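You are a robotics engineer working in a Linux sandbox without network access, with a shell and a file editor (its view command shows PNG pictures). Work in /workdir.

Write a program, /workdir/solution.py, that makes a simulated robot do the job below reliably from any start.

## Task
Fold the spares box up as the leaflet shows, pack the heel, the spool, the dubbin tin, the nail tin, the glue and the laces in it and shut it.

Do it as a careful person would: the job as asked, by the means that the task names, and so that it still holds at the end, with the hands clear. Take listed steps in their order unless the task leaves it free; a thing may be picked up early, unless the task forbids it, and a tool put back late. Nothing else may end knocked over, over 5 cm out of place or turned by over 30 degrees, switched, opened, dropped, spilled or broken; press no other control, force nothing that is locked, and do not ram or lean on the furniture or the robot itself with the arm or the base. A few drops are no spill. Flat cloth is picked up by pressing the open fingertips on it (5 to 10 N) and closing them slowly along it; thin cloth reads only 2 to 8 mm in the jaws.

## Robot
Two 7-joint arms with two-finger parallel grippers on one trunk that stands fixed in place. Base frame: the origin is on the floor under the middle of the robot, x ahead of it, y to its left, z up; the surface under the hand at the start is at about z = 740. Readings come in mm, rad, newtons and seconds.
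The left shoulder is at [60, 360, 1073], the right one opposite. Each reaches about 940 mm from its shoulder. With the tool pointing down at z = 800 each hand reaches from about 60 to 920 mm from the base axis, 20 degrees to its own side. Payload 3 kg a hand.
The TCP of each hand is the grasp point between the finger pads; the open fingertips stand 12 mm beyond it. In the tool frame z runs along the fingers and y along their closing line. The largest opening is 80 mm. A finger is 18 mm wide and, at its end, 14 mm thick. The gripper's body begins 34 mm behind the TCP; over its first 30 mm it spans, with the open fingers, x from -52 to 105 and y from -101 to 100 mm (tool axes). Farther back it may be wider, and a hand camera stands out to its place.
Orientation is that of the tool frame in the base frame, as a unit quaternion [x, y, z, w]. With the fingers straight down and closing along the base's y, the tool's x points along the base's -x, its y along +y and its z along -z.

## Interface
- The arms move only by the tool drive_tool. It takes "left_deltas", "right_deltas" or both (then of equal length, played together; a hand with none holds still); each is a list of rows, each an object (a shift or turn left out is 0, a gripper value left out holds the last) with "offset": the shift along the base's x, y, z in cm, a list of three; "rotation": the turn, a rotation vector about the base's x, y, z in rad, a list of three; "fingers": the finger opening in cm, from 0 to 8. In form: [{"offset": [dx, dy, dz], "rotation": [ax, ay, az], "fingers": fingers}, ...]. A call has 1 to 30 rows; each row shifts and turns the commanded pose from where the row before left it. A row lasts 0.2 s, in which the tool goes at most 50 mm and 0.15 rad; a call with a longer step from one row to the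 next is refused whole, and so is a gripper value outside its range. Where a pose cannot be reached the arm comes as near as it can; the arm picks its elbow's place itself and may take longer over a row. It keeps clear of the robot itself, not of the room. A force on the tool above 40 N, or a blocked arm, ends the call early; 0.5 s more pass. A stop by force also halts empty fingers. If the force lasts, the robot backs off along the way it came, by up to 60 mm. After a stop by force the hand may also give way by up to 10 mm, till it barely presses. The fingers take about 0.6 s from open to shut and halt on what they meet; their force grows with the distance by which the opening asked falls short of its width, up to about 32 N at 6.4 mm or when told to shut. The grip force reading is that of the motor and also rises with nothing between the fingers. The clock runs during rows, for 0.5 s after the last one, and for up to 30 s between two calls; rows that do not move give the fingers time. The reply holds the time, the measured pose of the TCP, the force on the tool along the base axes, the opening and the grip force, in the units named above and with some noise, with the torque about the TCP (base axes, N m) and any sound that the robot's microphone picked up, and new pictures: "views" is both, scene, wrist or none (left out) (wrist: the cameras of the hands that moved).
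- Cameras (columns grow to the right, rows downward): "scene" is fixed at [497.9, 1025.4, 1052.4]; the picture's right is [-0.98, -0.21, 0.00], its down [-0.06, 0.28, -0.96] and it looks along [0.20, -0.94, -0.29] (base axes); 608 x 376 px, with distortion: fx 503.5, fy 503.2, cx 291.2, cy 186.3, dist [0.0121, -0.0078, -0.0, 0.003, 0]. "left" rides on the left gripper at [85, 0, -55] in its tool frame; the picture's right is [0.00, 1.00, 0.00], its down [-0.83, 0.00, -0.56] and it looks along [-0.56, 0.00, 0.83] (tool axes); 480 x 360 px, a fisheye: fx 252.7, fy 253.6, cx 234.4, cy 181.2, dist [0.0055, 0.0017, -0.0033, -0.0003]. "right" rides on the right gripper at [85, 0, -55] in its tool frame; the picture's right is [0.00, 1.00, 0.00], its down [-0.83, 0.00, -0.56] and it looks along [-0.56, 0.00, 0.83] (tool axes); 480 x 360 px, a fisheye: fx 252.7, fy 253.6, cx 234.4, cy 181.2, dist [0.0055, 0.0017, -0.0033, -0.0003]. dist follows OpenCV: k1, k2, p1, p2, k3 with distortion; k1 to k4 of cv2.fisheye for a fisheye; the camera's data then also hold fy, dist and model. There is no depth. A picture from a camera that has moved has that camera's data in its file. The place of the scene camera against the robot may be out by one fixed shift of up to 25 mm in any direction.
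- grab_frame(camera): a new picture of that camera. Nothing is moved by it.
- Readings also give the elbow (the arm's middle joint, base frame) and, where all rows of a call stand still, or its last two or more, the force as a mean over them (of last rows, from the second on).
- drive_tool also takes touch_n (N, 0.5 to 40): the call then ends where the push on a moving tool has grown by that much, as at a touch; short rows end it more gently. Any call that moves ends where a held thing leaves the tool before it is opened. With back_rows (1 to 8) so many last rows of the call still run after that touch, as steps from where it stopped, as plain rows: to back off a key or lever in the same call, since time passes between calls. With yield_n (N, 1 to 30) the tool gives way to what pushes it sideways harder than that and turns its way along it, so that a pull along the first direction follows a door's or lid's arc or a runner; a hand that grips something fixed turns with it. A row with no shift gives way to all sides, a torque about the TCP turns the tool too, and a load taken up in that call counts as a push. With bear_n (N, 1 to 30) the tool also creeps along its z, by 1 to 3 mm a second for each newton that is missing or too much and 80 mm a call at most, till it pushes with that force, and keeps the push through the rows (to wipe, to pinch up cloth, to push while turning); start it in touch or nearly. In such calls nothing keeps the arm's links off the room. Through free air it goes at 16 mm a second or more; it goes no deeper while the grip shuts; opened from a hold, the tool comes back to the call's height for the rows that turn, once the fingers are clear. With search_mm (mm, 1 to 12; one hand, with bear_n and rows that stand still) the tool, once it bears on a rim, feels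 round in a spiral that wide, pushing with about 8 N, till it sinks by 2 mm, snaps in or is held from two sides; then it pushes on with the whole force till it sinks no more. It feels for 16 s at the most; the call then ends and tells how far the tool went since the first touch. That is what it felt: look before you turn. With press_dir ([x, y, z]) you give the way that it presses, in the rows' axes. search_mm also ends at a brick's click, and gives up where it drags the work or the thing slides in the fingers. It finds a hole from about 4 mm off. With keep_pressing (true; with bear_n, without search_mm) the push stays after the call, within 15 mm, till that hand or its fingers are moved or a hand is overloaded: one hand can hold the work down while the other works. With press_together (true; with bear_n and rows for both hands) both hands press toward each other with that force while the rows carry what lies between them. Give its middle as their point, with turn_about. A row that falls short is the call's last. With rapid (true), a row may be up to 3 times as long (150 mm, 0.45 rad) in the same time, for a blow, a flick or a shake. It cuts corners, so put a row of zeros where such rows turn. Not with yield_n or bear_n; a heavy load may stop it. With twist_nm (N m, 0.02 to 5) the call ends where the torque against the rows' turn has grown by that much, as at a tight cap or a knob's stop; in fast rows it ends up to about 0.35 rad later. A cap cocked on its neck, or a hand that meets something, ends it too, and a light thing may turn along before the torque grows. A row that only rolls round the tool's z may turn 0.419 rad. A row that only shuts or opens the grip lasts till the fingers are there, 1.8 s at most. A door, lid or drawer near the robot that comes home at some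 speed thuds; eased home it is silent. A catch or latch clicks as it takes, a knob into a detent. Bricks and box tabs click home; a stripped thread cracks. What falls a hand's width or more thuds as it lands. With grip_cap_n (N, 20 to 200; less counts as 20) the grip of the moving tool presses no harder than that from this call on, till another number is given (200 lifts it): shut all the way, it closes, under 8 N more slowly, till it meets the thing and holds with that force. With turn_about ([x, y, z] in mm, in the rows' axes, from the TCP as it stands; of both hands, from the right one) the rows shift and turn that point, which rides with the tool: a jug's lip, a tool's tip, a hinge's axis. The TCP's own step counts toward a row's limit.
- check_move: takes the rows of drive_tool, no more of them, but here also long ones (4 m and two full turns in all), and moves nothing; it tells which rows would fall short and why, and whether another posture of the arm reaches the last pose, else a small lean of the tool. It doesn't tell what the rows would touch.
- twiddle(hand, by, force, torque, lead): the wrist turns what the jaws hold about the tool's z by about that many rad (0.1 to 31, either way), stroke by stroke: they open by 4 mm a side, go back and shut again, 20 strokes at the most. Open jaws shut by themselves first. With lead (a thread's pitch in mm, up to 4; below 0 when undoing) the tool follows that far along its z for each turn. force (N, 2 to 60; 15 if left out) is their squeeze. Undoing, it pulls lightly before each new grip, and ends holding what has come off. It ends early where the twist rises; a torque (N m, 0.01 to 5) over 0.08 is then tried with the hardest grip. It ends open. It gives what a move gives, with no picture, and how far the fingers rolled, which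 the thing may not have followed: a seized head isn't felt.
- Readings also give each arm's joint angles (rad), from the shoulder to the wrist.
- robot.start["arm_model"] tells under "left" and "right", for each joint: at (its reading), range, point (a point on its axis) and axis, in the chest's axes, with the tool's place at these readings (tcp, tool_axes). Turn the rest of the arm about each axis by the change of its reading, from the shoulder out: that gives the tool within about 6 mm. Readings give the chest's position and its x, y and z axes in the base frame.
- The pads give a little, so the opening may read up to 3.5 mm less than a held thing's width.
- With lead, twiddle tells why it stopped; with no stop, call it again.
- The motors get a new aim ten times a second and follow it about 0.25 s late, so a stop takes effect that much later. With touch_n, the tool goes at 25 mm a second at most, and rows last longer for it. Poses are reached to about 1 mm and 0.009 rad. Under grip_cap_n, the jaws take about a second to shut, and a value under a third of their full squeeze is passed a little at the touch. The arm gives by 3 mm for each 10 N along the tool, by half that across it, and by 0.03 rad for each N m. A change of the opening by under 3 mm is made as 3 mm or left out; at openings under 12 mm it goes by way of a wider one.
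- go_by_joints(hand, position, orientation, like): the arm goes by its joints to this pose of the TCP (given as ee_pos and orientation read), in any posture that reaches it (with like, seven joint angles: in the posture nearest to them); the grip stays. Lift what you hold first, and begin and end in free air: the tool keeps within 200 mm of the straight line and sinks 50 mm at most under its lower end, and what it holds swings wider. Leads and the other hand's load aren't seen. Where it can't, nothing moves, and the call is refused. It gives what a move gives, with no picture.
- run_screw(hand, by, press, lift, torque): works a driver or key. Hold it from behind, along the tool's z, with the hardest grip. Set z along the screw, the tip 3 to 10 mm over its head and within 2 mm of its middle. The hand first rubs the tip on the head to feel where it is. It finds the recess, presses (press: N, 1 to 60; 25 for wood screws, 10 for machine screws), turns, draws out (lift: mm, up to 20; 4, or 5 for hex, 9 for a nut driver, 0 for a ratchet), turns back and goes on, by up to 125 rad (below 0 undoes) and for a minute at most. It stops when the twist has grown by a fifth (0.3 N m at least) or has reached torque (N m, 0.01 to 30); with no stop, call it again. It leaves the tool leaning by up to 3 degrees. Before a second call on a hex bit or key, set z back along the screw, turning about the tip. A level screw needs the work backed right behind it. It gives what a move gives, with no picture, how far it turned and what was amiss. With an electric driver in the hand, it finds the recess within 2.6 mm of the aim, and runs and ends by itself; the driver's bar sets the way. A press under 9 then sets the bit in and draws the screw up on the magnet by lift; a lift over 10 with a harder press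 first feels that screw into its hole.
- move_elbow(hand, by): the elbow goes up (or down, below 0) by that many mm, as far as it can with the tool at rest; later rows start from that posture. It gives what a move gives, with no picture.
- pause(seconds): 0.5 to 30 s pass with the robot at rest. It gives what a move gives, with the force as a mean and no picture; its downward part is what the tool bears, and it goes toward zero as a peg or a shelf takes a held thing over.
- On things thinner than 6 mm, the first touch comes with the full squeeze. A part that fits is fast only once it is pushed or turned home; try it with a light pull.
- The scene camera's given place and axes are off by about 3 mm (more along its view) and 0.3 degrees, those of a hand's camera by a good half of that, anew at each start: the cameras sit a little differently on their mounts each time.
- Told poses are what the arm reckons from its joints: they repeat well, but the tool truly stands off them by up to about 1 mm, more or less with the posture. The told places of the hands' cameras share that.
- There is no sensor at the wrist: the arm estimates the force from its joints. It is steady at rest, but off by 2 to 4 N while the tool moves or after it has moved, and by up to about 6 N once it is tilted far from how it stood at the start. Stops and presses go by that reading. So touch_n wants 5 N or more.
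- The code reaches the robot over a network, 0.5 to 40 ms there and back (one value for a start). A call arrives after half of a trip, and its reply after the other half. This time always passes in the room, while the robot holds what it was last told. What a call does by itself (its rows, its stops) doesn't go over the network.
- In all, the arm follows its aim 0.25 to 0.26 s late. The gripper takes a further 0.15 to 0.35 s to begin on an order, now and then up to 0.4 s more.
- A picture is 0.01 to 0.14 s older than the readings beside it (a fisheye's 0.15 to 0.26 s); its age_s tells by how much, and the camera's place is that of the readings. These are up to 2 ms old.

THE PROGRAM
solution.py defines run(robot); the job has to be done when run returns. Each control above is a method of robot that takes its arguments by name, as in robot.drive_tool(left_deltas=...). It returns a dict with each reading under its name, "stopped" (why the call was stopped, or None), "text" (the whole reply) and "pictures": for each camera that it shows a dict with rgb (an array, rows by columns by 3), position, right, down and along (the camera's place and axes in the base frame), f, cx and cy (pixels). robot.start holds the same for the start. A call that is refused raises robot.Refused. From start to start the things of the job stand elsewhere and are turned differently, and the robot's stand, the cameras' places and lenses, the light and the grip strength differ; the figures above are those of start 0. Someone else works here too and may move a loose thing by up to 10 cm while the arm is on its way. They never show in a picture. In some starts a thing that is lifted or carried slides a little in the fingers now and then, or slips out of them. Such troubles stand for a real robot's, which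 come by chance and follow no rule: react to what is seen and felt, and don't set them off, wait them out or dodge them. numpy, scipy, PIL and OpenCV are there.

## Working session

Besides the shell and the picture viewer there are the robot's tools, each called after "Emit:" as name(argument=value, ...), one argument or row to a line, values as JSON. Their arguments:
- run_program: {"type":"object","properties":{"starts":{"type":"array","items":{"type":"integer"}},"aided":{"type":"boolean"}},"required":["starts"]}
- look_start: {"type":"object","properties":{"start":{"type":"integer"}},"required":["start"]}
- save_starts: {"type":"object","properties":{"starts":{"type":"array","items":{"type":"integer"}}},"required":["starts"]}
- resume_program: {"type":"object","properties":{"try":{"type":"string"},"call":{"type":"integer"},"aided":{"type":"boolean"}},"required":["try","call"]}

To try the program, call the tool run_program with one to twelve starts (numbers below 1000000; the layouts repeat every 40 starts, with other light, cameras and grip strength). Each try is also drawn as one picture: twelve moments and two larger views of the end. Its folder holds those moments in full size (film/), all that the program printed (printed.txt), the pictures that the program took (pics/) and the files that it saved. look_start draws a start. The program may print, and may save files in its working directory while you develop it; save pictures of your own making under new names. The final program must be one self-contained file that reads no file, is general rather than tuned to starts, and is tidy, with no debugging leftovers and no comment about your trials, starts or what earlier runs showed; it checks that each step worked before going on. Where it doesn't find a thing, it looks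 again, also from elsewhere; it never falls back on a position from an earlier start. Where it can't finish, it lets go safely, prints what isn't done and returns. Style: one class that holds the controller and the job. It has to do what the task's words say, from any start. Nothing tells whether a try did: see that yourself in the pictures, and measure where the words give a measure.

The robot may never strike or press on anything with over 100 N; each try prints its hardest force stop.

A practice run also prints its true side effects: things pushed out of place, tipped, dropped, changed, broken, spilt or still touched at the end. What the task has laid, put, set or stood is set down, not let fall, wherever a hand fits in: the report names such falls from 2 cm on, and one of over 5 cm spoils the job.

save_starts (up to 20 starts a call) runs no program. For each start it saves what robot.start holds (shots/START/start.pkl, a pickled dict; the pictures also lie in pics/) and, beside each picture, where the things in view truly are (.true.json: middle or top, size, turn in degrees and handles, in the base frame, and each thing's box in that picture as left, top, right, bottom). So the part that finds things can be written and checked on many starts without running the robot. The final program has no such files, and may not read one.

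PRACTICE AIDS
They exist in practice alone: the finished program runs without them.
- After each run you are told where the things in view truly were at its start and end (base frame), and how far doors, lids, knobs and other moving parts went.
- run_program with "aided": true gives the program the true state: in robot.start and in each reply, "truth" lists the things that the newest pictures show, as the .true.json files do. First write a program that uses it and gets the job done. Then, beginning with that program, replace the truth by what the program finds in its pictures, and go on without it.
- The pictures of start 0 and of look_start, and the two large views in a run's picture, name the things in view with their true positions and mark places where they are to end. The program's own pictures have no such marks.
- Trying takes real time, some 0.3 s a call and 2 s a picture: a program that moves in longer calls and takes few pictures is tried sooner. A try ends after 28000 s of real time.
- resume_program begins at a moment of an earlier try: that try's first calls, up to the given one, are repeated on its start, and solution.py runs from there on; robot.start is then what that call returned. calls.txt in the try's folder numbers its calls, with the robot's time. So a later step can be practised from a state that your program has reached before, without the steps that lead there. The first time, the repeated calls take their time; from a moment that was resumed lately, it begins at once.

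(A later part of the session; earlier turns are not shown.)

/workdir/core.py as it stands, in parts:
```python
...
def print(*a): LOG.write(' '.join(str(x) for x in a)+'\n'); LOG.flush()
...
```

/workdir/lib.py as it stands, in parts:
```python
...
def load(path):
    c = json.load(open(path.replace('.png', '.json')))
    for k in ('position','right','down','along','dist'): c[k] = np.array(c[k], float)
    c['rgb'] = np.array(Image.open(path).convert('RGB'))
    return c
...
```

```bash
cd /workdir && cat core.py
```

```text
import numpy as np, time, re
from scipy.spatial.transform import Rotation as Rot
DOWN = np.diag([-1., 1., -1.])
rad = np.radians
LOG = open('log.txt', 'w')
def print(*a): LOG.write(' '.join(str(x) for x in a)+'\n'); LOG.flush()
np.set_printoptions(precision=1, suppress=True, linewidth=200)
def V(*a): return np.array(a, float)
U, W, Z = np.eye(3)
L, Rt = 'left', 'right'
TIP = V(0, 0, 12)
def sin(a): return np.sin(rad(a))
def cos(a): return np.cos(rad(a))
def rot(axis, deg): return Rot.from_rotvec(np.array(axis)/np.linalg.norm(axis)*rad(deg)).as_matrix()
def ori(yaw, lean=0, toward=U): return rot(np.cross(Z, toward), lean) @ rot(Z, yaw) @ DOWN
def at(p, R, off=TIP): return np.array(p, float) - R @ off, R
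class Stop(Exception): pass
class Core:
    def __init__(s, robot):
        s.robot = robot; s.r = robot.start; s.aim = {}; s.T = {}; s.pressing = set(); s.show = ''
        for h in (L, Rt): s.sync(h)
        s.take(robot.start)
        s.c = V(0,0,740); s.B = np.eye(3)
    def take(s, r):
        s.r = r
        for t in r.get('truth', []): s.T[t['name'].replace('spares box ', '')] = t
        return r
    def frame(s):
        s.look()
        b = s.T['spares box']; s.c = V(b['centre'][0], b['centre'][1], 740); s.B = rot(Z, b['yaw'])
        print('frame', s.c, b['yaw'], 't=%.0f' % s.r['time_s'])
    def world(s, p, R): return s.c + s.B @ p, s.B @ R
    def local(s, p, R): return s.B.T @ (p - s.c), s.B.T @ R
    def read(s, h): return np.array(s.r[h+'_ee_pos']), Rot.from_quat(s.r[h+'_orientation']).as_matrix()
    def pose(s, h): return s.local(*s.read(h))
    def now(s, h): return s.local(*s.aim[h])
    def force(s, h): return s.B.T @ np.array(s.r[h+'_ft_force'])
    def sync(s, h): s.aim[h] = s.read(h)
    def drive(s, ways, mm=45, ang=.14, f=None, hold=0, **kw):
        rows = {h: [] for h in ways}
        for i in range(len(next(iter(ways.values())))):
            seg = {}; n = 1
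            for h, w in ways.items():
                p, R = s.world(*w[i][:2]); p0, R0 = s.aim[h]
                d = p - p0; a = Rot.from_matrix(R @ R0.T).as_rotvec()
                seg[h] = d, a; s.aim[h] = p, R
                n = max(n, int(np.ceil(max(np.linalg.norm(d)/mm, np.linalg.norm(a)/ang)-1e-6)))
            for h, (d, a) in seg.items():
                rows[h] += [{'offset': list(d/n/10), 'rotation': list(a/n)} for _ in range(n)]
                if len(ways[h][i]) > 2: rows[h][-n]['fingers'] = ways[h][i][2]/10
        for h in rows:
            rows[h] += [{'offset': [0,0,0]} for _ in range(hold)]
            if f is not None: rows[h][0]['fingers'] = f/10
        n = len(next(iter(rows.values())))
        views = kw.pop('views', None)
        if 'press_dir' in kw: kw['press_dir'] = list(s.B @ kw['press_dir'])
        for i in range(0, n, 30):
            k = dict(kw)
            if views and i+30 >= n: k['views'] = views
            s.take(s.robot.drive_tool(**{h+'_deltas': r[i:i+30] for h, r in rows.items()}, **k))
            if s.r['stopped']:
                if 'as was asked' not in s.r['stopped']: print('  STOP', s.r['stopped'])
                break
        for h in ways:
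            e = np.linalg.norm(s.aim[h][0] - s.read(h)[0])
            if e > 14 and h not in s.pressing and not s.r['stopped'] and 'bear_n' not in kw:
                print('  SHORT', h, '%.0f' % e, s.r[h+'_joint angles'], [l for l in s.r['text'].split('\n') if l.split(':')[0] not in s.r]); raise Stop
        if s.r['stopped'] or 'bear_n' in kw or 'yield_n' in kw:
            for h in ways: s.sync(h)
        return s.r
    def go(s, h, *poses, **kw): return s.drive({h: poses}, **kw)
    def by(s, h, d, **kw):
        p, R = s.now(h); return s.go(h, (p+np.array(d), R), **kw)
    def over(s, goals, z=170, **kw):
        ways = {}
        for h in goals:
            if h in s.pressing: s.release(h)
        for h, (p, R) in goals.items():
            p0, R0 = s.now(h); top = max(z, p[2])
            ways[h] = [(V(*p0[:2], max(top, p0[2])), R0), (V(*p[:2], top), R), (p, R)]
            if len(goals) == 1 and np.linalg.norm((p-p0)[:2]) > 70:
                sg = 1 if h == L else -1; o = s.now(Rt if h == L else L)[0]
                lane = sg*max(sg*o[1] + 260, min(sg*p0[1], sg*p[1]))
                v0, v1 = sg*max(sg*lane, sg*p0[1]), sg*max(sg*lane, sg*p[1])
                if abs(p[0]-p0[0]) > 40: ways[h][1:1] = [(V(p0[0], v0, top), R0), (V(p[0], v1, top), R)]
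        return s.drive(ways, **kw)
    def park(s, h):
        sg = 1 if h == L else -1
        s.over({h: s.local(V(450, 60+sg*380, 1000), DOWN)})
    def look(s, cam='scene'):
        r = s.robot.grab_frame(camera=cam)
        for t in r.get('truth', []): s.T[t['name'].replace('spares box ', '')] = t
        return r
    def angles(s):
        return ' '.join(''.join(w[0] for w in n.split()).upper()+('d' if n=='lid' else 'l' if n=='lid flap' else '')+'=%.0f' % t['now'] for n, t in sorted(s.T.items()) if abs(t.get('now', 0)) > .9 and re.search(s.show, n))
    def log(s, tag, *hs):
        b = s.T.get('spares box', {})
        print('%.0fs' % s.r['time_s'], tag, *[h[0]+'%.0f,%.0f,%.1f F%.0f,%.0f,%.0f' % (*s.pose(h)[0], *s.force(h)) for h in hs], 'S' if s.r['stopped'] else '', '|', s.angles(), '|', '%d %d %d y%d t%d' % (*b['centre'], b['yaw'], b['tilt']) if b else '', s.r.get('heard') or '')
    def probe(s, h, *poses):
        p0, R0 = s.aim[h]; rows = []
        for q in poses:
            p, R = s.world(*q); rows.append({'offset': list((p-p0)/10), 'rotation': list(Rot.from_matrix(R@R0.T).as_rotvec())}); p0, R0 = p, R
        return s.robot.check_move(**{h+'_deltas': rows})['text']
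    def touch(s, h, d=(0,0,-15), n=5, mm=2): return s.by(h, d, touch_n=n, mm=mm)
    def hold(s, h, p, R, n=20, f=0):
        s.over({h: at(V(*p, 14+f/8), R)}, f=f, z=130)
        s.touch(h, (0,0,-25), mm=3)
        s.by(h, (0,0,0), bear_n=n, keep_pressing=True, hold=3, press_dir=-Z); s.pressing.add(h)
    def release(s, h):
        s.by(h, Z*30, hold=1); s.sync(h); s.pressing.discard(h)
    def joints(s): print('  q', *[np.round(s.r[h+'_joint angles'], 1) for h in (L, Rt)])
def arc(hinge, out, a, r, under=0): return hinge + (out*cos(a) + Z*sin(a))*r + (out*sin(a) - Z*cos(a))*under
def pad(p, out, yaw, lean, w): return at(p, ori(yaw, lean, out), TIP + ori(yaw).T @ out*w/2)
def flank(p, out, yaw, lean): return at(p, ori(yaw, lean, out), TIP - ori(yaw).T @ out*8.5)


EAR = 59.5
def peel_ears(s, su, to=None):
    S = {L: 1, Rt: -1}; w = 50; N = 10
    hinge = {h: V(su*144, 83.5*g, 1.5) for h, g in S.items()}
    e = {h: V(0,0,0) for h in S}
    def P(h, a, c, dz=0): return pad(arc(hinge[h], W*S[h], a, EAR-c) + e[h] + Z*dz, W*S[h], 0, 4.2, w)
    s.over({h: P(h, 0, -4, 6) for h in S}, f=w)
    for h in S:
        s.touch(h, (0,0,-8)); e[h][2] = max((s.now(h)[0] - P(h, 0, -4)[0])[2], -.6) + .1
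    s.drive({h: [P(h, 0, -4)] for h in S}, mm=8, hold=2)
    f0 = {h: s.force(h) for h in S}; c = 3
    def n(): return np.mean([(s.force(h)-f0[h])[1]*S[h] for h in S])
    for k in range(4):
        s.drive({h: [P(h, 0, c)] for h in S}, mm=2.5, hold=2)
        if n() > N-1.5: break
        c += np.clip((N-n())/3.5, .5, 2)
    print('dz %.1f %.1f c %.1f n %.1f' % (e[L][2], e[Rt][2], c, n()))
    s.drive({h: [P(h, 4, c)] for h in S}, mm=2.5)
    if to is not None:
        c0 = s.c; yaw = np.degrees(np.arctan2(s.B[1, 0], s.B[0, 0])); ways = {h: [] for h in S}
        for t in np.linspace(0, 1, 9)[1:]:
            c1, B = c0 + (V(*to, 740)-c0)*t, rot(Z, yaw*(1-t))
            for h in S: p, R = P(h, 4, c); ways[h].append(s.local(c1 + B@p, B@R))
        s.drive(ways, mm=8, ang=.03, hold=1); s.c, s.B = c1, B; s.log('carried n=%.1f' % n())
    s.drive({h: [P(h, a, c) for a in np.linspace(4, 39, 8)[1:]] for h in S}, mm=3, hold=2); s.log('up n=%.1f' % n())
    s.drive({h: [(s.now(h)[0] + W*S[h]*25, s.now(h)[1])] for h in S}, mm=8)
    s.drive({h: [(s.now(h)[0] + W*S[h]*60 + Z*120, s.now(h)[1])] for h in S}); s.log('off')
def wedge(hinge, out, length, yaw, a, lean, reach):
    up = out*sin(lean) + Z*cos(lean)
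    if a + lean >= 90: return flank(arc(hinge, out, a, length-reach, 1.5), out, yaw, lean)
    return flank(arc(hinge, out, a, length, 1.5) - up*reach, out, yaw, lean)
def fold_ear(s, su, sv):
    h = L if sv > 0 else Rt; out = W*sv
    def Q(a): return wedge(V(su*132, 83.5*sv, 1.5), out, EAR-np.interp(a, [14, 45], [1, 0]), -90*sv, a, 12, np.interp(a, [12, 30, 70], [4, 9, 18]))
    p, R = Q(12)
    s.over({h: (p + out*8, R)}, z=110, f=0)
    s.go(h, *[Q(a) for a in (12, 20, 30, 40, 50, 60, 70, 78)], mm=6); s.log('78', h)
    to = 165
    s.go(h, *[Q(a) for a in np.linspace(78, to, 9)[1:]], mm=10, hold=20 if sv > 0 else 2); s.log('165', h)
    s.go(h, *[Q(a) for a in np.linspace(to, 80, 6)[1:]], mm=14); s.by(h, out*20+Z*60); s.log('rest')
def aside(s, h):
    sv = 1 if h == L else -1
    s.over({h: at(V(0, sv*240, 150), ori(-45*sv))}, z=130)
def swap(s, h, p, n=18, lean=20):
    g = L if h == Rt else Rt; sv = 1 if h == L else -1
    if g in s.pressing: aside(s, h)
    aside(s, g)
    s.hold(h, p, ori(-90*sv, lean, W*sv), n=n); s.joints()
def raise_side(s, su):
    h = L if su > 0 else Rt; out = U*su; hinge = V(su*110.5, su*81, 1.5)
    def E(a, gap=0): return at(arc(hinge, out, a, 50.5+gap, -np.interp(a, [0, 60], [25, 35])) + out*8.5, ori(0, 12, W*su))
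    s.over({h: E(0, 10)}, z=120, f=0); s.joints()
    for a0, a1 in ((0, 30), (30, 60)):
        s.go(h, *[E(a) for a in np.linspace(a0, a1, 6)], mm=6, hold=2); s.log('edge', h)
    s.go(h, E(40, 10), E(20, 25), mm=12); s.log('off')
    def Q(a): return wedge(V(su*110.5, su*45, 1.5), out, 52.5, 0, a, np.interp(a, [40, 90], [18, 10]), np.interp(a, [18, 60], [8, 12]))
    p, R = Q(18)
    s.go(h, (p + out*12 + Z*25, R), (p + out*8, R))
    s.go(h, *[Q(a) for a in (18, 25, 30, 40, 50)], mm=6, hold=1); s.log('50', h)
    s.go(h, *[Q(a) for a in (60, 70, 78, 85, 92, 96)], mm=6, hold=10); s.log('96', h); s.joints()
    s.by(h, out*50, mm=12); s.by(h, Z*80); s.log('rest')
def peel_front(s):
    h = Rt; out = -W; w = 50; e = V(0,0,0); N = 7
    def P(a, c, dz=0): return pad(arc(V(0, -145, 1.5), out, a, 54-c) + e + Z*dz, out, 0, 4.2, w)
    s.over({h: P(0, -5, 6)}, f=w, z=120)
    s.touch(h, (0,0,-8)); e[2] = max((s.now(h)[0] - P(0, -5)[0])[2], -.6) + .1
    s.go(h, P(0, -5), hold=2); f0 = s.force(h); c = 2
    def n(): return (s.force(h)-f0) @ out
    for k in range(4):
        s.go(h, P(0, c), mm=2.5, hold=2)
        if n() > N-1.5: break
        c += np.clip((N-n())/3.5, .5, 2)
    print('dz %.1f c %.1f n %.1f' % (e[2], c, n()))
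    for a0, a1 in ((0, 20), (20, 40), (40, 58)):
        s.go(h, *[P(a, c) for a in np.linspace(a0, a1, 5)[1:]], mm=3, hold=2); s.log('up', h)
    s.by(h, out*40, mm=8); s.log('off')
def raise_front(s):
    h = Rt; out = -W; hinge = V(0, -87, 1.5)
    p, R = wedge(hinge, out, 112, -90, 7, 10, 8.8)
    s.over({h: (p + out*8, R)}, z=90, f=0)
    s.go(h, *[wedge(hinge, out, r, -90, a, b, 6+a*.4) for a, r, b in ((7, 109, 10), (12, 107, 12), (17, 105, 16), (23, 103, 24), (30, 102, 35))], mm=5); s.log('30', h)
    for a, r, b in ((35, 80, 35), (50, 75, 35), (70, 73, 28), (85, 73, 20), (96, 73, 15)):
        s.go(h, flank(arc(hinge, out, a, r), out, -90, b), mm=8, hold=1); s.log(f'{a}', h)
    s.by(h, (0,0,0), hold=15); s.by(h, out*75+Z*10, mm=12); s.by(h, out*30+Z*60); s.look(); s.log('rest')
def press_ears(s):
    def C(a, up=0): return at(arc(V(110.5, 86, 1.5), U, a, 50.5, -38.5) + Z*up, ori(-90, np.clip(92-a, 0, 22), U), V(0, 72, -34))
    def Q(a, up=0): return at(arc(V(-110.5, -84, 1.5), -U, a, 50.5, -38.5) + Z*up, ori(90, 20, -U), V(0, 3, 12))
    s.over({L: C(45, 5)}, z=120, f=0); s.over({Rt: at(V(-100, -220, 150), ori(0))}); s.over({Rt: at(V(-130, -220, 150), ori(90))}); s.over({Rt: Q(45, 5)}, z=120, f=0); s.joints()
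    for a0, a1 in ((45, 60), (60, 75), (75, 92)):
        A = np.linspace(a0, a1, 4)
        s.drive({L: [C(a, np.interp(a, [45, 50, 80, 92], [2, -2, -3.5, -2.5])) for a in A], Rt: [Q(a, np.interp(a, [45, 50, 70, 92], [2, -1.5, -2, 1])) for a in A]}, mm=4, ang=.04, hold=2); s.look(); s.look(L); s.log('both', L, Rt)
    s.by(L, (0,0,0), bear_n=20, keep_pressing=True, hold=4, press_dir=-Z); s.pressing.add(L); s.log('bear', L)
    s.by(Rt, -U*10+Z*25, mm=10); s.by(Rt, -U*20+Z*60); s.look(); s.look(Rt); s.log('free', L)
def roll(s):
    h = Rt
    def A(v, z, w, lean=12): return (*at(V(0, v, z), ori(0, lean, -W), TIP + W*w/2), w)
    s.over({h: A(-175, 66, 50)[:2]}, z=130, f=50); s.joints()
    s.go(h, *[A(*q) for q in ((-135, 72, 50), (-105, 84, 50), (-80, 88, 52), (-54, 80, 56, 10), (-37, 62, 56, 6), (-36, 47, 54, 2))], mm=6); s.look(h); s.log('over', h)
    s.go(h, *[A(*q) for q in ((-44, 34, 45, 0), (-53, 26, 36, -2), (-60, 22, 28.5, -3))], mm=3, hold=3); s.look(h); s.log('in', h)
    def B(w, lean, z=21): return (*at(V(0, -88.5, z), ori(0, lean, -W), TIP - W*w/2), w)
    for q in ((22, -2), (17, 1), (12, 4)):
        s.go(h, B(*q), mm=1.5, ang=.02, hold=1); s.look(h); s.log('%s w%.1f' % (q, s.r[h+'_width']), h)
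    s.by(h, (0,0,0), f=0, hold=2)
    for lean in (8, -6, 0, 6, -6, 0, 6, -6, 0, 6):
        s.go(h, B(s.r[h+'_width']-1, lean)[:2], mm=1.5, ang=.03, hold=2); s.look(h); s.log('lean %d w%.1f' % (lean, s.r[h+'_width']), h)
        if s.r[h+'_width'] < 10: break
    s.go(h, B(9, 0)[:2], ang=.03, hold=2); s.look(h); s.log('level w%.1f' % s.r[h+'_width'], h)
    s.by(h, -Z*10, mm=1.5, touch_n=20); s.look(h); s.log('down w%.1f' % s.r[h+'_width'], h)
    s.by(h, (0,0,0), f=40, hold=3); s.by(h, Z*50); s.by(h, (0,0,0), f=0, hold=3); s.look(h); s.log('open', h)
    s.go(h, at(V(0, -78, 64), ori(0, 10, -W))); s.by(h, -Z*14, mm=2, touch_n=20); s.look(h); s.log('seat', h)
    s.by(h, Z*70); home(s, L); s.look(); s.log('alone')
    if s.T['front wall']['now'] < 80: raise Stop
def heard(s): return [l for l in s.r['text'].split('\n') if l.split(':')[0] not in s.r and 'joints allow' not in l]
def chain(b, l):
    p = arc(V(0, 87, 1.5), W, b, 53); return p, arc(p, W, b+l, 161)
def loosen_lid(s):
    g = (V(0, -83, 40), ori(0))
    s.over({Rt: g}, z=130, f=36); s.by(Rt, (0,0,0), f=0, hold=3); s.log('pinch w%.1f' % s.r['right_width'], Rt)
    s.by(Rt, -W*110, mm=12, hold=1); s.c = s.c - s.B @ W*110; s.look(); s.log('dragged', Rt)
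    def tilt(a): R = rot(U, a); e = V(0, -88.5, 0); return e + R @ (g[0]-e), R @ g[1]
    s.go(Rt, tilt(7), tilt(14), ang=.03, hold=2); s.look(); s.log('tilted', Rt)
    def Q(t, reach=22): return wedge(chain(37*t, 27*t)[1], W, 45, -90, 70*t, 35, reach)
    p, R = Q(.15)
    s.over({L: (p + W*35, R)}, z=120, f=0); s.go(L, (p, R), mm=10); s.look(L); s.joints(); s.log('under', L)
    s.go(Rt, tilt(7), tilt(0), ang=.03, hold=2); s.look(); s.log('down', Rt, L)
    for t0, t1 in ((.15, .55), (.55, 1)):
        s.go(L, *[Q(t) for t in np.linspace(t0, t1, 6)[1:]], mm=10, hold=2); s.look(); s.log('lift', L)
    s.by(L, (0,0,0), hold=15); s.look(); s.log('held', L); s.joints()
    s.go(L, *[Q(t) for t in np.linspace(1, .3, 7)[1:]], mm=15); s.by(L, W*70 - Z*10, mm=15); s.by(L, Z*100); s.look(); s.log('rest')
    s.by(Rt, (0,0,0), f=36, hold=3); s.by(Rt, Z*90)
def fold_tuck(s, h, hinge, out, yaw, length, spot, Rh, lean=25, to=172):
    g = L if h == Rt else Rt
    def Q(a): return wedge(hinge, out, length, yaw, a, np.interp(a, [40, 100], [lean, 15]), np.interp(a, [25, 70], [12, 14]))
    p, R = flank(hinge*V(1,1,0) + out*(length-7) + Z*(17*sin(lean)+1.5), out, yaw, lean)
    s.over({h: (p + out*22 + Z*3, R)}, z=120, f=0); s.go(h, (p, R), mm=8); s.log('under', h)
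    s.over({g: at(V(*spot, 45), Rh)}, z=110, f=0); s.joints()
    s.go(g, at(V(*spot, 6), Rh), mm=5)
    s.by(g, (0,0,0), bear_n=18, keep_pressing=True, hold=4, press_dir=-Z); s.pressing.add(g); s.look(g); s.look(); s.log('held', g, h)
    for A in ((30, 35, 40), (50, 60, 70, 78), np.linspace(78, to, 8)[1:]):
        s.go(h, *[Q(a) for a in A], mm=5 if A[0] < 70 else 9, hold=2); s.look(h); s.log('%d' % A[-1], h)
    s.by(h, (0,0,0), hold=20); s.joints()
    s.go(h, *[Q(a) for a in np.linspace(to, 70, 6)[1:]], mm=14); s.by(h, out*15+Z*70); s.look(h); s.log('rest')
    s.release(g); s.by(g, Z*70)

def home(s, *hs):
    ways = {}
    for h in hs:
        if h in s.pressing: s.release(h)
        p, R = s.now(h); v = 370 if h == L else -40; z = max(p[2], 160)
        ways[h] = [(V(p[0], p[1], z), R), (V(p[0]*.7, v, z), ori(0)), (V(0, v, z), ori(0))]
    s.drive(ways)

def tray(s):
    x = s.T['leaflet']['centre'][0] - 340 if 'leaflet' in s.T else s.c[0]
    peel_ears(s, -1, (x, 110)); s.frame()
    peel_ears(s, 1); s.frame()
    swap(s, L, (0, 30))
    for su in (-1, 1): fold_ear(s, su, -1)
    swap(s, Rt, (0, -30)); s.frame()
    for su in (-1, 1): fold_ear(s, su, 1)
    swap(s, Rt, (-20, 0)); s.frame()
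    raise_side(s, 1)
    swap(s, L, (25, 35)); s.frame()
    raise_side(s, -1)
    peel_front(s); raise_front(s); s.frame()
    press_ears(s); s.frame(); roll(s); s.frame()
def tucks(s):
    loosen_lid(s); home(s, L); s.frame()
    fold_tuck(s, Rt, V(-106.5, 250, 1.5), -U, 0, 43.5, (40, 215), ori(0, 20, U))
    home(s, L, Rt); s.frame()
    fold_tuck(s, L, V(106.5, 245, 1.5), U, 0, 43.5, (-40, 190), ori(-90, 25, -W))
    home(s, Rt); s.frame()
    fold_tuck(s, L, V(0, 301, 1.5), W, -90, 45, (0, 200), ori(90, 25, -W), to=105)
    home(s, Rt, L); s.frame(); s.log('end'); s.joints()
def lid_push(s, b, l, r, lean): return flank(arc(chain(b, l)[0], W, b+l, r, 1.5), W, -90, lean)
def raise_back(s):
    s.over({Rt: at(V(0, -160, 160), ori(90))}); s.over({Rt: at(V(0, -160, 160), ori(180))})
    s.over({Rt: (V(0, -83, 40), ori(180))}, z=130, f=36); s.by(Rt, (0,0,0), f=0, hold=3); s.log('pinch w%.1f' % s.r['right_width'], Rt)
    def Q(b, l, reach, lean): return wedge(chain(b, l)[0], W, 161, -90, b+l, lean, reach)
    p, R = Q(11, 0, 20, 35)
    s.over({L: (p + W*35, R)}, z=130, f=0); s.go(L, (p, R), mm=10); s.joints(); s.log('under', L)
    for A in (((20, 5, 20, 35), (30, 10, 20, 35), (40, 13, 20, 35)), ((50, 15, 22, 35), (60, 17, 22, 32), (70, 18, 22, 28)), ((80, 19, 22, 25), (90, 20, 22, 22))):
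        s.go(L, *[Q(*a) for a in A], mm=10, hold=2); s.look(); s.look(Rt); s.log('lift', L, Rt)
    s.by(L, (0,0,0), hold=15); s.look(); s.log('held', L); s.joints()
    s.go(L, Q(70, 12, 22, 28), Q(50, 5, 22, 35), mm=15); s.by(L, W*50, mm=15); s.by(L, Z*60); s.look(); s.log('rest')
    s.by(Rt, (0,0,0), f=36, hold=3); s.by(Rt, Z*60); s.over({Rt: at(V(0, -160, 160), ori(90))})
PLACES = {'heel': (0, 42, 90, 50), 'glue': (-62, 40, 90, 30), 'laces': (62, 40, 90, 30), 'dubbin tin': (-50, -33, 90, 47), 'nail tin': (50, -33, 90, 47), 'spool': (0, -22, 0, 36)}
def pack(s):
    h = Rt; byaw = np.degrees(np.arctan2(s.B[1, 0], s.B[0, 0]))
    for name, (u, v, yaw, w) in PLACES.items():
        t = s.T[name]; p = s.local(np.array(t['centre'], float), DOWN)[0]; p[2] = 20
        y = (t['yaw'] - byaw) % 180 if name in ('heel', 'glue', 'laces') else 90
        s.over({h: (p, ori(y))}, z=125, f=w+16); s.by(h, (0,0,0), f=0, hold=4, grip_cap_n=22); f0 = s.force(h)
        s.by(h, Z*105, hold=2); print(name, 'w%.1f' % s.r['right_width'], s.force(h)-f0)
        s.over({h: (V(u, v, 32), ori(yaw))}, z=125); s.by(h, -Z*9, mm=3, touch_n=6); s.by(h, (0,0,0), f=w+7, hold=2); s.by(h, Z*100); s.look(h)
        print('  at', s.local(np.array(s.T[name]['centre'], float), DOWN)[0], s.T[name]['tilt'])
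    s.by(h, (0,0,0), grip_cap_n=200)
HINGE = V(0, 87, 54.5)
def on_lid(th, r, yaw, lean, w=0):
    R = ori(yaw, lean, W); inward = -W*sin(th) - Z*cos(th)
    c = max((V(x, -y, 12) for x in (-8.5, 8.5) for y in (w/2+11, w/2)), key=lambda q: R @ q @ inward) if yaw == 0 else max((V(x, y, 12) for x in (-8.5, 8.5) for y in (-11, 11)), key=lambda q: R @ q @ inward)
    p = arc(HINGE, W, 180-th, r, 1.5) - R @ c; p[0] = 0
    return p, R, w
def astride(th, gap=0):
    lean = np.interp(th, [0, 28], [28, 42])
    ws = np.arange(30, 80.1, .5); P = [on_lid(th, 60, 0, lean, w) for w in ws]
    return min(P, key=lambda q: abs((q[0] + q[1] @ V(0, q[2]/2, 12))[1] - 88.5 - gap))
def poke(th, a, d=30, lean=25): return flank(arc(arc(HINGE, W, 180-th, 161), W, 180-th+a, d, 1.5), -W, 90, lean)
def shut(s):
    s.over({Rt: at(V(0, -78, 76), ori(90, 50, -W))}, z=130, f=60); s.touch(Rt, (0,0,-20), mm=3)
    s.by(Rt, (0,0,0), bear_n=18, keep_pressing=True, hold=3, press_dir=-Z); s.pressing.add(Rt); s.log('hold', Rt)
    def Q(b, l, lean, reach): return wedge(chain(b, l)[0], W, 161, -90, b+l, lean, reach)
    p, R = Q(11, 0, 40, 12)
    s.over({L: (p + W*30, R)}, z=230, f=0)
    s.go(L, *[Q(*a) for a in ((11, 0, 40, 12), (30, 2, 40, 12), (45, 5, 40, 14), (60, 8, 35, 20), (75, 10, 30, 24), (90, 18, 30, 24), (90, 30, 30, 24), (90, 42, 30, 24))], mm=12); s.look(); s.look(Rt); s.log('push', L, Rt)
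    s.go(L, *[on_lid(46, 137, y, 30) for y in (-90, -60, -30, 0)], on_lid(40, 120, 0, 33, 40), on_lid(38, 110, 0, 33, 80), on_lid(35, 60, 0, 33, 80), astride(32, 8), astride(28, 6), astride(28), mm=8, hold=2); s.look(); s.look(Rt); s.log('astride', L); s.joints()
    s.by(Rt, -W*35 + Z*15); s.sync(Rt); s.pressing.discard(Rt); s.look(); s.look(Rt); s.log('free', L)
    p, R = poke(28, 40); s.go(Rt, (V(0, -135, p[2]), R), (p, R))
    for A in (((28, 55), (28, 70), (28, 85)), ((27, 101), (22, 101)), ((17, 101), (15, 101, 25), (13, 100, 20))):
        s.drive({L: [astride(a[0]) for a in A], Rt: [poke(*a) for a in A]}, mm=3, hold=2); s.look(); s.look(Rt); s.log('poke', L, Rt)
    s.by(Rt, -W*40 + Z*10, mm=10); s.look(); s.look(Rt); s.log('tucked', L)
    for th in (8, 3, -1, -4):
        s.go(L, astride(th), mm=3, hold=2); s.look(); s.look(Rt); s.log('push', L)
    s.take(s.robot.pause(seconds=4)); s.by(L, W*8 + Z*5, mm=3); s.by(L, W*10 + Z*20, mm=4, hold=2); s.look(); s.look(Rt); s.log('eased', L)
    s.by(L, W*100 + Z*140); s.look(); s.look(Rt); s.log('off', L)
    for k in range(3): s.take(s.robot.pause(seconds=10)); s.look(); s.look(Rt); s.log('later')
```

```bash
cd /workdir && cat e12.py e13.py; cat runs/052_start30/log.txt | tail -45; grep -n "" runs/052_start30/calls.txt | sed -n '1,3p;280,380p' | cut -c1-150
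```

```text
def run(robot):
    s = Core(robot); s.frame(); s.show = 'back wall|lid'
    try:
        tucks(s); shut(s)
    except Stop: pass
import json
def run(robot):
    s = Core(robot); rng = np.random.default_rng(int(s.r['left_ee_pos'][0])); out = []
    s.c = V(480, 60, 900)
    for i in range(14):
        try:
            s.drive({L: [(V(0, 280, 120), ori(0))], Rt: [(V(0, -280, 120), ori(0))]})
            pl = V(rng.uniform(-40, 60), rng.uniform(0, 120), 90); 
            s.go(L, (pl, ori(rng.choice([0, -90, -45]), rng.uniform(0, 20), rot(Z, rng.uniform(0, 120)) @ U)))
            for j in range(6):
                d = rot(Z, rng.uniform(-170, -40)) @ U; R = ori(rng.choice([0, 90, 45, -60]), rng.uniform(0, 20), rot(Z, rng.uniform(-50, 50)) @ d)
                q = pl + Z*rng.uniform(-40, 70); far = q + d*300; far[0] = max(far[0], -150); far[1] = min(far[1], pl[1]-260)
                s.go(Rt, (s.now(Rt)[0] - W*50, s.now(Rt)[1]), (far, R))
                lo, hi = 0., .75; why = ''
                for k in range(6):
                    t = (lo+hi)/2; txt = s.probe(Rt, (far + (q-far)*t, R))
                    if 'in reach' in txt and 'short' not in txt: lo = t
                    else: hi = t; why = txt
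                r = s.go(Rt, (far + (q-far)*lo, R), touch_n=10, mm=20)
                out.append(dict(l=r['left_joint angles'], r=r['right_joint angles'], why=why[:110], stop=r['stopped'], lo=lo))
                s.go(Rt, (far, R))
        except Stop:
            for h in (L, Rt): s.sync(h)
        json.dump(out, open('meet.json', 'w'))
    json.dump(robot.start['arm_model'], open('model.json', 'w'))
340s held l47,215,17.2 F-3,0,19 r-156,249,15.5 F-3,-1,-3  | BW=15 LLW=18 LFl=1 RLW=2 | 526 3 764 y1 t15 
342s 40 r-152,250,24.6 F-7,-2,-3  | BW=15 LLW=30 LFl=1 RLW=2 | 526 4 764 y0 t15 
344s 78 r-128,251,40.8 F-6,1,1  | BW=15 LLW=68 LFl=1 RLW=2 | 526 4 764 y0 t15 
346s 172 r-88,251,21.4 F-2,-1,7  | BW=15 LLW=161 LFl=1 RLW=2 | 526 4 764 y0 t15 
  q [0.2 0.6 0.  2.  0.1 0.8 0.2] [ 1.   0.9  0.   1.6 -0.5  0.6  1.4]
354s rest  | BW=15 LLW=94 LFl=1 RLW=2 | 526 4 764 y0 t15 
frame [526.   0. 740.] 0.0 t=359
363s under l156,244,16.2 F2,-1,-2  | BW=15 LLW=94 Ld=-1 LFl=1 RLW=2 | 526 0 741 y0 t0 
  q [0.2 1.  0.  1.4 0.1 1.2 0.1] [0.8 0.7 0.1 1.8 0.7 0.3 1.8]
370s held r-41,185,19.0 F-5,-6,17 l156,244,15.3 F2,-0,-7  | BW=15 LLW=94 LFl=1 RLW=19 | 525 2 765 y0 t15 
372s 40 l150,245,24.4 F5,1,-4  | BW=15 LLW=94 LFl=1 RLW=37 | 526 2 763 y0 t15 
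374s 78 l128,244,39.2 F5,-0,-3  | BW=15 LLW=94 LFl=1 RLW=73 | 526 2 763 y0 t15 
377s 172 l89,243,20.3 F0,-2,4  | BW=15 LLW=94 LFl=1 RLW=165 | 526 2 763 y0 t15 
  q [0.2 0.7 0.  1.9 0.1 0.8 0.1] [0.8 0.8 0.2 1.8 0.7 0.2 1.8]
384s rest  | BW=15 LLW=94 LFl=1 RLW=96 | 526 2 763 y0 t15 
frame [526.  -2. 740.] 0.0 t=389
395s under l-1,352,15.9 F-1,-0,-1  | BW=13 LLW=94 Ld=-1 LFl=1 RLW=96 | 526 -2 741 y0 t0 
  q [-0.5  0.5  0.4  2.4  0.7  0.4 -2.3] [ 0.4  0.9  0.5  1.7 -0.1  0.3 -0.8]
402s held r0,196,20.5 F-2,-5,17 l-1,352,15.2 F-0,-0,-5  | BW=14 LLW=94 Ld=3 LFl=16 RLW=96 | 526 1 762 y0 t14 
403s 40 l-1,344,24.0 F1,1,-4  | BW=14 LLW=94 LFl=42 RLW=96 | 526 1 762 y0 t14 
406s 78 l-0,322,41.2 F0,4,-4  | BW=14 LLW=94 LFl=81 RLW=96 | 526 1 762 y0 t14 
408s 105 l-0,307,42.7 F-1,4,-1  | BW=14 LLW=94 LFl=106 RLW=96 | 526 1 762 y0 t14 
  q [-0.2  0.4  0.3  2.5  0.5  0.3 -2. ] [ 0.4  1.   0.5  1.7 -0.2  0.3 -0.8]
415s rest  | BW=14 LLW=94 LFl=61 RLW=96 | 526 1 762 y0 t14 
frame [526.  -2. 740.] 0.0 t=420
420s end  | BW=13 LLW=94 Ld=-2 LFl=61 RLW=96 | 526 -2 741 y0 t0 
  q [-0.3  0.1  0.3  2.5 -0.   0.6  0. ] [ 0.5  0.3  0.1  2.2 -0.   0.7  0.6]
428s hold r-0,-87,71.2 F-2,-2,18  | BW=13 LLW=94 Ld=-2 LFl=61 RLW=96 | 526 -2 741 y0 t0 
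441s push l-1,10,164.9 F-1,0,-2 r-0,-88,71.3 F-2,-2,18  | BW=91 LLW=94 Ld=40 LFl=50 RLW=96 | 526 -2 743 y1 t1 
449s astride l0,75,71.7 F-3,10,5  | BW=91 LLW=94 Ld=53 LFl=50 RLW=96 | 527 -4 741 y0 t0 
  q [ 0.2  0.5  0.3  2.2  1.4  0.6 -0.9] [-0.8  1.   1.1  2.4  0.4  0.1 -1.9]
450s free l-1,70,69.6 F1,-1,1  | BW=91 LLW=94 Ld=56 LFl=49 RLW=96 | 526 -10 741 y0 t0 
454s poke l-0,71,71.2 F-2,0,5 r0,-88,113.2 F-0,-5,2  | BW=91 LLW=94 Ld=53 LFl=95 RLW=96 | 526 -11 741 y0 t0 
457s poke l-0,69,68.2 F-2,1,8 r1,-84,93.5 F1,-4,-1  | BW=90 LLW=94 Ld=59 LFl=107 RLW=96 | 526 -11 741 y0 t0 
459s poke l0,67,65.7 F-3,5,14 r0,-87,77.4 F2,-4,-4  | BW=91 LLW=94 Ld=65 LFl=108 RLW=96 | 526 -11 741 y0 t0 
461s tucked l-0,65,62.1 F-1,-1,5  | BW=90 LLW=94 Ld=71 LFl=50 RLW=96 | 526 -11 741 y0 t0 
462s push l-0,65,62.2 F-4,4,13  | BW=90 LLW=94 Ld=71 LFl=46 RLW=96 | 526 -11 741 y0 t0 
464s push l0,65,62.6 F-6,7,20  | BW=89 LLW=94 Ld=74 LFl=40 RLW=96 | 527 -11 741 y0 t0 
465s push l1,67,61.0 F-7,11,24  | BW=87 LLW=94 Ld=80 LFl=27 RLW=96 | 527 -11 741 y0 t0 
466s push l1,65,50.1 F0,3,7  | BW=90 LLW=93 Ld=89 LFl=-42 RLW=95 | 527 -7 741 y0 t0 
474s eased l-1,82,70.7 F-0,-1,0  | BW=85 LLW=93 Ld=71 LFl=-6 RLW=95 | 526 -2 741 y0 t0 
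476s off l-1,181,210.5 F-1,-1,-3  | BW=51 LLW=93 Ld=53 LFl=-6 RLW=95 | 526 -3 741 y0 t0 
486s later  | BW=51 LLW=93 Ld=53 LFl=-6 RLW=95 | 526 -3 741 y0 t0 
497s later  | BW=51 LLW=93 Ld=53 LFl=-6 RLW=95 | 526 -3 741 y0 t0 
507s later  | BW=51 LLW=93 Ld=53 LFl=-6 RLW=95 | 526 -3 741 y0 t0 
1:1 0.0 s grab_frame
2:2 4.1 s drive_tool
3:3 5.6 s drive_tool
280:280 457.0 s grab_frame
281:281 457.1 s grab_frame
282:282 459.4 s drive_tool
283:283 459.4 s grab_frame
284:284 459.4 s grab_frame
285:285 460.9 s drive_tool
286:286 460.9 s grab_frame
287:287 460.9 s grab_frame
288:288 462.2 s drive_tool
289:289 462.2 s grab_frame
290:290 462.3 s grab_frame
291:291 463.6 s drive_tool
292:292 463.6 s grab_frame
293:293 463.6 s grab_frame
294:294 464.9 s drive_tool
295:295 464.9 s grab_frame
296:296 464.9 s grab_frame
297:297 466.3 s drive_tool
298:298 466.3 s grab_frame
299:299 466.3 s grab_frame
300:300 470.8 s pause
301:301 472.1 s drive_tool
302:302 474.2 s drive_tool
303:303 474.2 s grab_frame
304:304 474.2 s grab_frame
305:305 475.5 s drive_tool
306:306 475.5 s grab_frame
307:307 475.6 s grab_frame
308:308 486.1 s pause
309:309 486.1 s grab_frame
310:310 486.1 s grab_frame
311:311 496.6 s pause
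312:312 496.6 s grab_frame
313:313 496.6 s grab_frame
314:314 507.1 s pause
315:315 507.1 s grab_frame
316:316 507.1 s grab_frame
```

View /workdir/runs/052_start30/film.png

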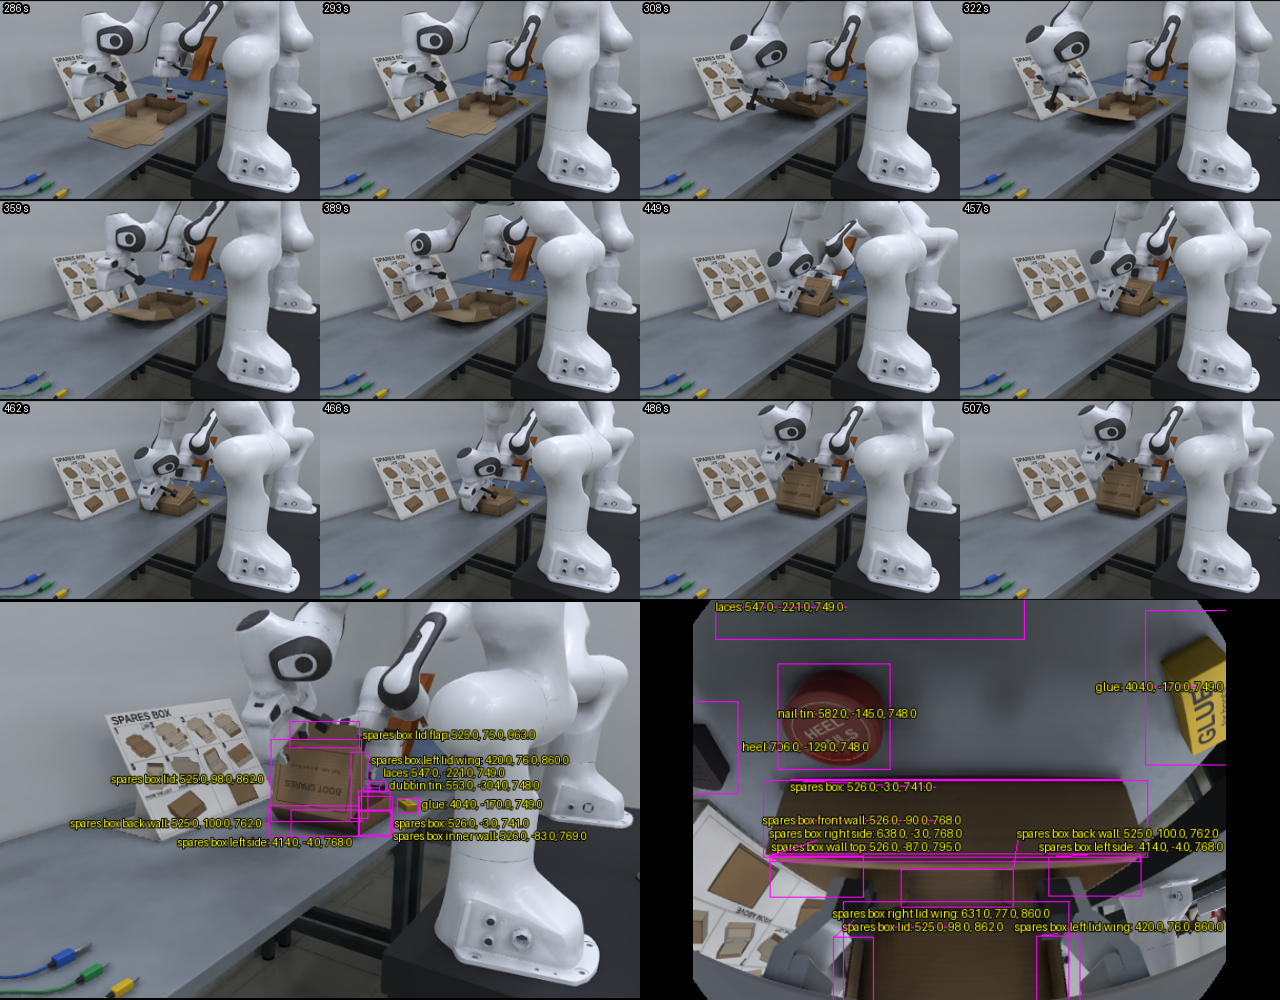

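```bash
cd /workdir && ls v | head -50; ls old; cat lib.py; cat sheet.py; cat lg.sh; grep -n " 4[12][0-9]\.[0-9] s" runs/052_start30/calls.txt
```

```text
a.png
left.png
m_left0.png
m_left1.png
m_scene0.png
m_scene1.png
right.png
scene.png
core.py
e1.py
e2.py
e3.py
e4.py
e5.py
e6.py
e7.py
import numpy as np, cv2, json, glob, pickle
from PIL import Image
def load(path):
    c = json.load(open(path.replace('.png', '.json')))
    for k in ('position','right','down','along','dist'): c[k] = np.array(c[k], float)
    c['rgb'] = np.array(Image.open(path).convert('RGB'))
    return c
def project(c, P):
    d = np.asarray(P, float) - c['position']
    x, y, z = d @ c['right'], d @ c['down'], d @ c['along']
    k = c['dist']
    if c['model'] == 'fisheye':
        r = np.hypot(x, y); t = np.arctan2(r, z); t2 = t*t
        s = t*(1+t2*(k[0]+t2*(k[1]+t2*(k[2]+t2*k[3]))))/np.maximum(r, 1e-9)
        u, v = x*s, y*s
        bad = t > 1.2
    else:
        zz = np.maximum(z, 1e-6); a, b = x/zz, y/zz; r2 = a*a+b*b
        g = 1+r2*(k[0]+r2*(k[1]+r2*k[4]))
        u = a*g+2*k[2]*a*b+k[3]*(r2+2*a*a); v = b*g+k[2]*(r2+2*b*b)+2*k[3]*a*b
        bad = (z <= 0) | (r2 > 1.5)
    out = np.stack([c['f']*u+c['cx'], c['fy']*v+c['cy']], -1)
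    out[bad] = -1000
    return out
def ortho(c, centre, yaw, xr, yr, z, s=2):
    xs = np.arange(xr[0], xr[1], 1/s); ys = np.arange(yr[1], yr[0], -1/s)
    X, Y = np.meshgrid(xs, ys); cs, sn = np.cos(yaw), np.sin(yaw)
    P = np.stack([centre[0]+cs*X-sn*Y, centre[1]+sn*X+cs*Y, np.full_like(X, z)], -1)
    uv = project(c, P).astype(np.float32)
    return cv2.remap(c['rgb'], uv[..., 0], uv[..., 1], cv2.INTER_CUBIC)
def grid(im, xr, yr, s, step=10):
    im = im.copy()
    for x in range(int(np.ceil(xr[0]/step))*step, xr[1], step):
        u = int((x-xr[0])*s); cv2.line(im, (u, 0), (u, 8), (255,255,0), 1)
        if x % (2*step) == 0: cv2.putText(im, str(x), (u-10, 20), 0, .35, (255,255,0), 1)
        for y in range(int(np.ceil(yr[0]/step))*step, yr[1], step):
            v = int((yr[1]-y)*s)
            if 0 <= v < im.shape[0] and u < im.shape[1]: im[v, u] = (0, 0, 255)
    for y in range(int(np.ceil(yr[0]/step))*step, yr[1], step):
        v = int((yr[1]-y)*s); cv2.line(im, (0, v), (8, v), (255,255,0), 1)
        if y % (2*step) == 0: cv2.putText(im, str(y), (10, v+4), 0, .35, (255,255,0), 1)
    return im
import sys,glob,cv2,numpy as np
# sheet.py run idx,idx,.. x0 y0 x1 y1 scale
d=sorted(glob.glob(f'runs/{int(sys.argv[1]):03d}_*'))[0]; fs=sorted(glob.glob(d+'/film/*.png'))
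x0,y0,x1,y1=map(int,sys.argv[3:7]); k=float(sys.argv[7]); out=[]
for i in map(int,sys.argv[2].split(',')):
    a=cv2.resize(cv2.imread(fs[i])[y0:y1,x0:x1],None,fx=k,fy=k,interpolation=cv2.INTER_CUBIC); cv2.putText(a,fs[i].split('/')[-1],(4,14),0,.5,(0,255,255)); out.append(a)
cv2.imwrite('v/a.png',np.hstack(out))
#!/bin/sh
# lg.sh run [tail] : short log
cat runs/$1_*/log.txt | grep -v "^  q\|^frame\| 78 \| 40 \| up \| 35 \| 50 \| 70 \| 85 \| off \|edge\|under" | sed 's/ [lr]-\?[0-9]*,-\?[0-9]*,-\?[0-9.]* F/ F/g' | cut -c1-190 | tail -${2:-40}; tail -qn1 runs/$1_*/calls.txt; date
252:252 412.8 s drive_tool
253:253 414.3 s drive_tool
254:254 415.2 s drive_tool
255:255 415.2 s grab_frame
256:256 416.1 s drive_tool
257:257 417.0 s drive_tool
258:258 420.5 s drive_tool
259:259 420.5 s grab_frame
260:260 425.0 s drive_tool
261:261 426.8 s drive_tool
262:262 428.1 s drive_tool
```

```bash
cd /workdir && ls pics | head; python3 -c "
import cv2
a=cv2.imread('runs/052_start30/film/'+sorted(__import__('os').listdir('runs/052_start30/film'))[-1]); print(a.shape)
"; ls runs/003*/pics | head -20; ls runs/ | head -60 | tr '\n' ' '; python3 -c "
import json
t=json.load(open('shots/30/pics/000_scene.true.json'))
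for x in (t if isinstance(t,list) else t['things']): print(x)
"
```

```text
(400, 640, 3)
000_left.json
000_left.png
000_right.json
000_right.png
000_scene.json
000_scene.png
001_left.json
001_left.png
002_left.json
002_left.png
003_left.json
003_left.png
004_left.json
004_left.png
006_left.json
006_left.png
007_left.json
007_left.png
008_left.json
008_left.png
003_start0 004_start25 005_start25 006_start25 007_start20 007_start25 007_start30 008_start25 008_start30 009_start25 010_start20 010_start25 010_start30 011_start20 012_start20 012_start25 012_start30 013_start20 013_start30 014_start25 014_start30 015_start30 016_start30 017_start30 018_start30 019_start30 020_start30 021_start30 022_start30 023_start30 024_start30 025_start30 026_start30 027_start30 028_start30 029_start30 030_start30 031_start30 032_start30 033_start30 034_start30 035_start30 036_start30 037_start30 038_start30 039_start30 040_start30 041_start30 042_start30 043_start20 044_start30 045_start30 046_start30 047_start30 048_start30 049_start30 050_start30 051_start30 052_start30 {'name': 'spares box', 'centre': [512.0, 126.0, 741.0], 'size': [223.0, 173.0, 3.0], 'yaw': 11.0, 'tilt': 0, 'foot_top_z': [740.0, 743.0], 'box': [239, 203, 350, 239]}
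{'name': 'heel', 'centre': [706.0, -129.0, 748.0], 'size': [53.0, 50.0, 16.0], 'yaw': -102.0, 'tilt': 0, 'foot_top_z': [740.0, 756.0], 'box': [278, 175, 299, 185]}
{'name': 'spares box inside', 'top': [512.0, 127.0, 743.0], 'size': [196.0, 136.0], 'yaw': 11.0}
{'name': 'spool', 'centre': [673.0, -286.0, 751.0], 'size': [36.0, 36.0, 22.0], 'yaw': -104.0, 'tilt': 0, 'foot_top_z': [740.0, 762.0], 'box': [316, 165, 328, 175]}
{'name': 'dubbin tin', 'centre': [553.0, -304.0, 748.0], 'size': [47.0, 47.0, 17.0], 'yaw': 21.0, 'tilt': 0, 'foot_top_z': [740.0, 757.0], 'box': [351, 170, 366, 180]}
{'name': 'nail tin', 'centre': [582.0, -145.0, 748.0], 'size': [47.0, 47.0, 17.0], 'yaw': -157.0, 'tilt': 0, 'foot_top_z': [740.0, 757.0], 'box': [317, 180, 334, 190]}
{'name': 'glue', 'centre': [404.0, -170.0, 749.0], 'size': [60.0, 30.0, 18.0], 'yaw': -44.0, 'tilt': 0, 'foot_top_z': [740.0, 758.0], 'box': [377, 186, 397, 200]}
{'name': 'laces', 'centre': [547.0, -221.0, 749.0], 'size': [60.0, 30.0, 18.0], 'yaw': -9.0, 'tilt': 0, 'foot_top_z': [740.0, 758.0], 'box': [337, 175, 360, 187]}
{'name': 'spares box right side', 'centre': [648.0, 152.0, 741.0], 'moves': 'turns', 'axis': [0.19, -0.98, 0.0], 'pivot': [622.0, 147.0, 741.0], 'now': 0.0, 'shut_open': [90.0, 0.0], 'box': [220, 200, 267, 224]}
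{'name': 'spares box back wall', 'centre': [491.0, 237.0, 741.0], 'moves': 'turns', 'axis': [0.98, 0.19, 0.0], 'pivot': [496.0, 211.0, 741.0], 'now': -0.0, 'shut_open': [90.0, 0.0], 'box': [226, 224, 329, 247]}
{'name': 'spares box right back ear', 'centre': [627.0, 262.0, 741.0], 'handles': [[618.0, 284.0, 741.0]], 'moves': 'turns', 'axis': [0.98, 0.19, 0.0], 'pivot': [633.0, 234.0, 741.0], 'now': 0.0, 'shut_open': [90.0, 0.0], 'box': [210, 220, 237, 233]}
{'name': 'spares box front wall', 'centre': [534.0, 15.0, 741.0], 'moves': 'turns', 'axis': [-0.98, -0.19, 0.0], 'pivot': [529.0, 41.0, 741.0], 'now': -0.0, 'shut_open': [90.0, 0.0], 'box': [269, 197, 357, 214]}
{'name': 'spares box right front ear', 'centre': [669.0, 41.0, 741.0], 'handles': [[669.0, 18.0, 741.0]], 'moves': 'turns', 'axis': [-0.98, -0.19, 0.0], 'pivot': [664.0, 70.0, 741.0], 'now': -0.0, 'shut_open': [90.0, 0.0], 'box': [251, 195, 276, 203]}
{'name': 'spares box wall top', 'centre': [539.0, -15.0, 741.0], 'moves': 'turns', 'axis': [-0.98, -0.19, 0.0], 'pivot': [539.0, -11.0, 741.0], 'now': -0.0, 'shut_open': [90.0, 0.0], 'box': [278, 196, 356, 207]}
{'name': 'spares box left side', 'centre': [377.0, 100.0, 741.0], 'moves': 'turns', 'axis': [-0.19, 0.98, 0.0], 'pivot': [403.0, 105.0, 741.0], 'now': 0.0, 'shut_open': [90.0, 0.0], 'box': [330, 214, 371, 241]}
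{'name': 'spares box inner wall', 'centre': [545.0, -44.0, 741.0], 'handles': [[548.0, -61.0, 741.0]], 'moves': 'turns', 'axis': [-0.98, -0.19, 0.0], 'pivot': [540.0, -18.0, 741.0], 'now': -0.0, 'shut_open': [90.0, 0.0], 'box': [280, 191, 360, 206]}
```

```bash
cd /workdir && ls runs/003_start0/pics pics | head -80; python3 - <<'E'
import json,glob
for f in sorted(glob.glob('pics/*_left.json')):
    c=json.load(open(f)); print(f, [round(x) for x in c['position']], [round(x,2) for x in c['along']])
E
```

```text
pics:

runs/003_start0/pics:
000_left.json
000_left.png
000_right.json
000_right.png
000_scene.json
000_scene.png
001_left.json
001_left.png
002_left.json
002_left.png
003_left.json
003_left.png
004_left.json
004_left.png
006_left.json
006_left.png
007_left.json
007_left.png
008_left.json
008_left.png
010_left.json
010_left.png
012_left.json
012_left.png
014_left.json
014_left.png
015_left.json
015_left.png
016_left.json
016_left.png
018_left.json
018_left.png
019_left.json
019_left.png
```

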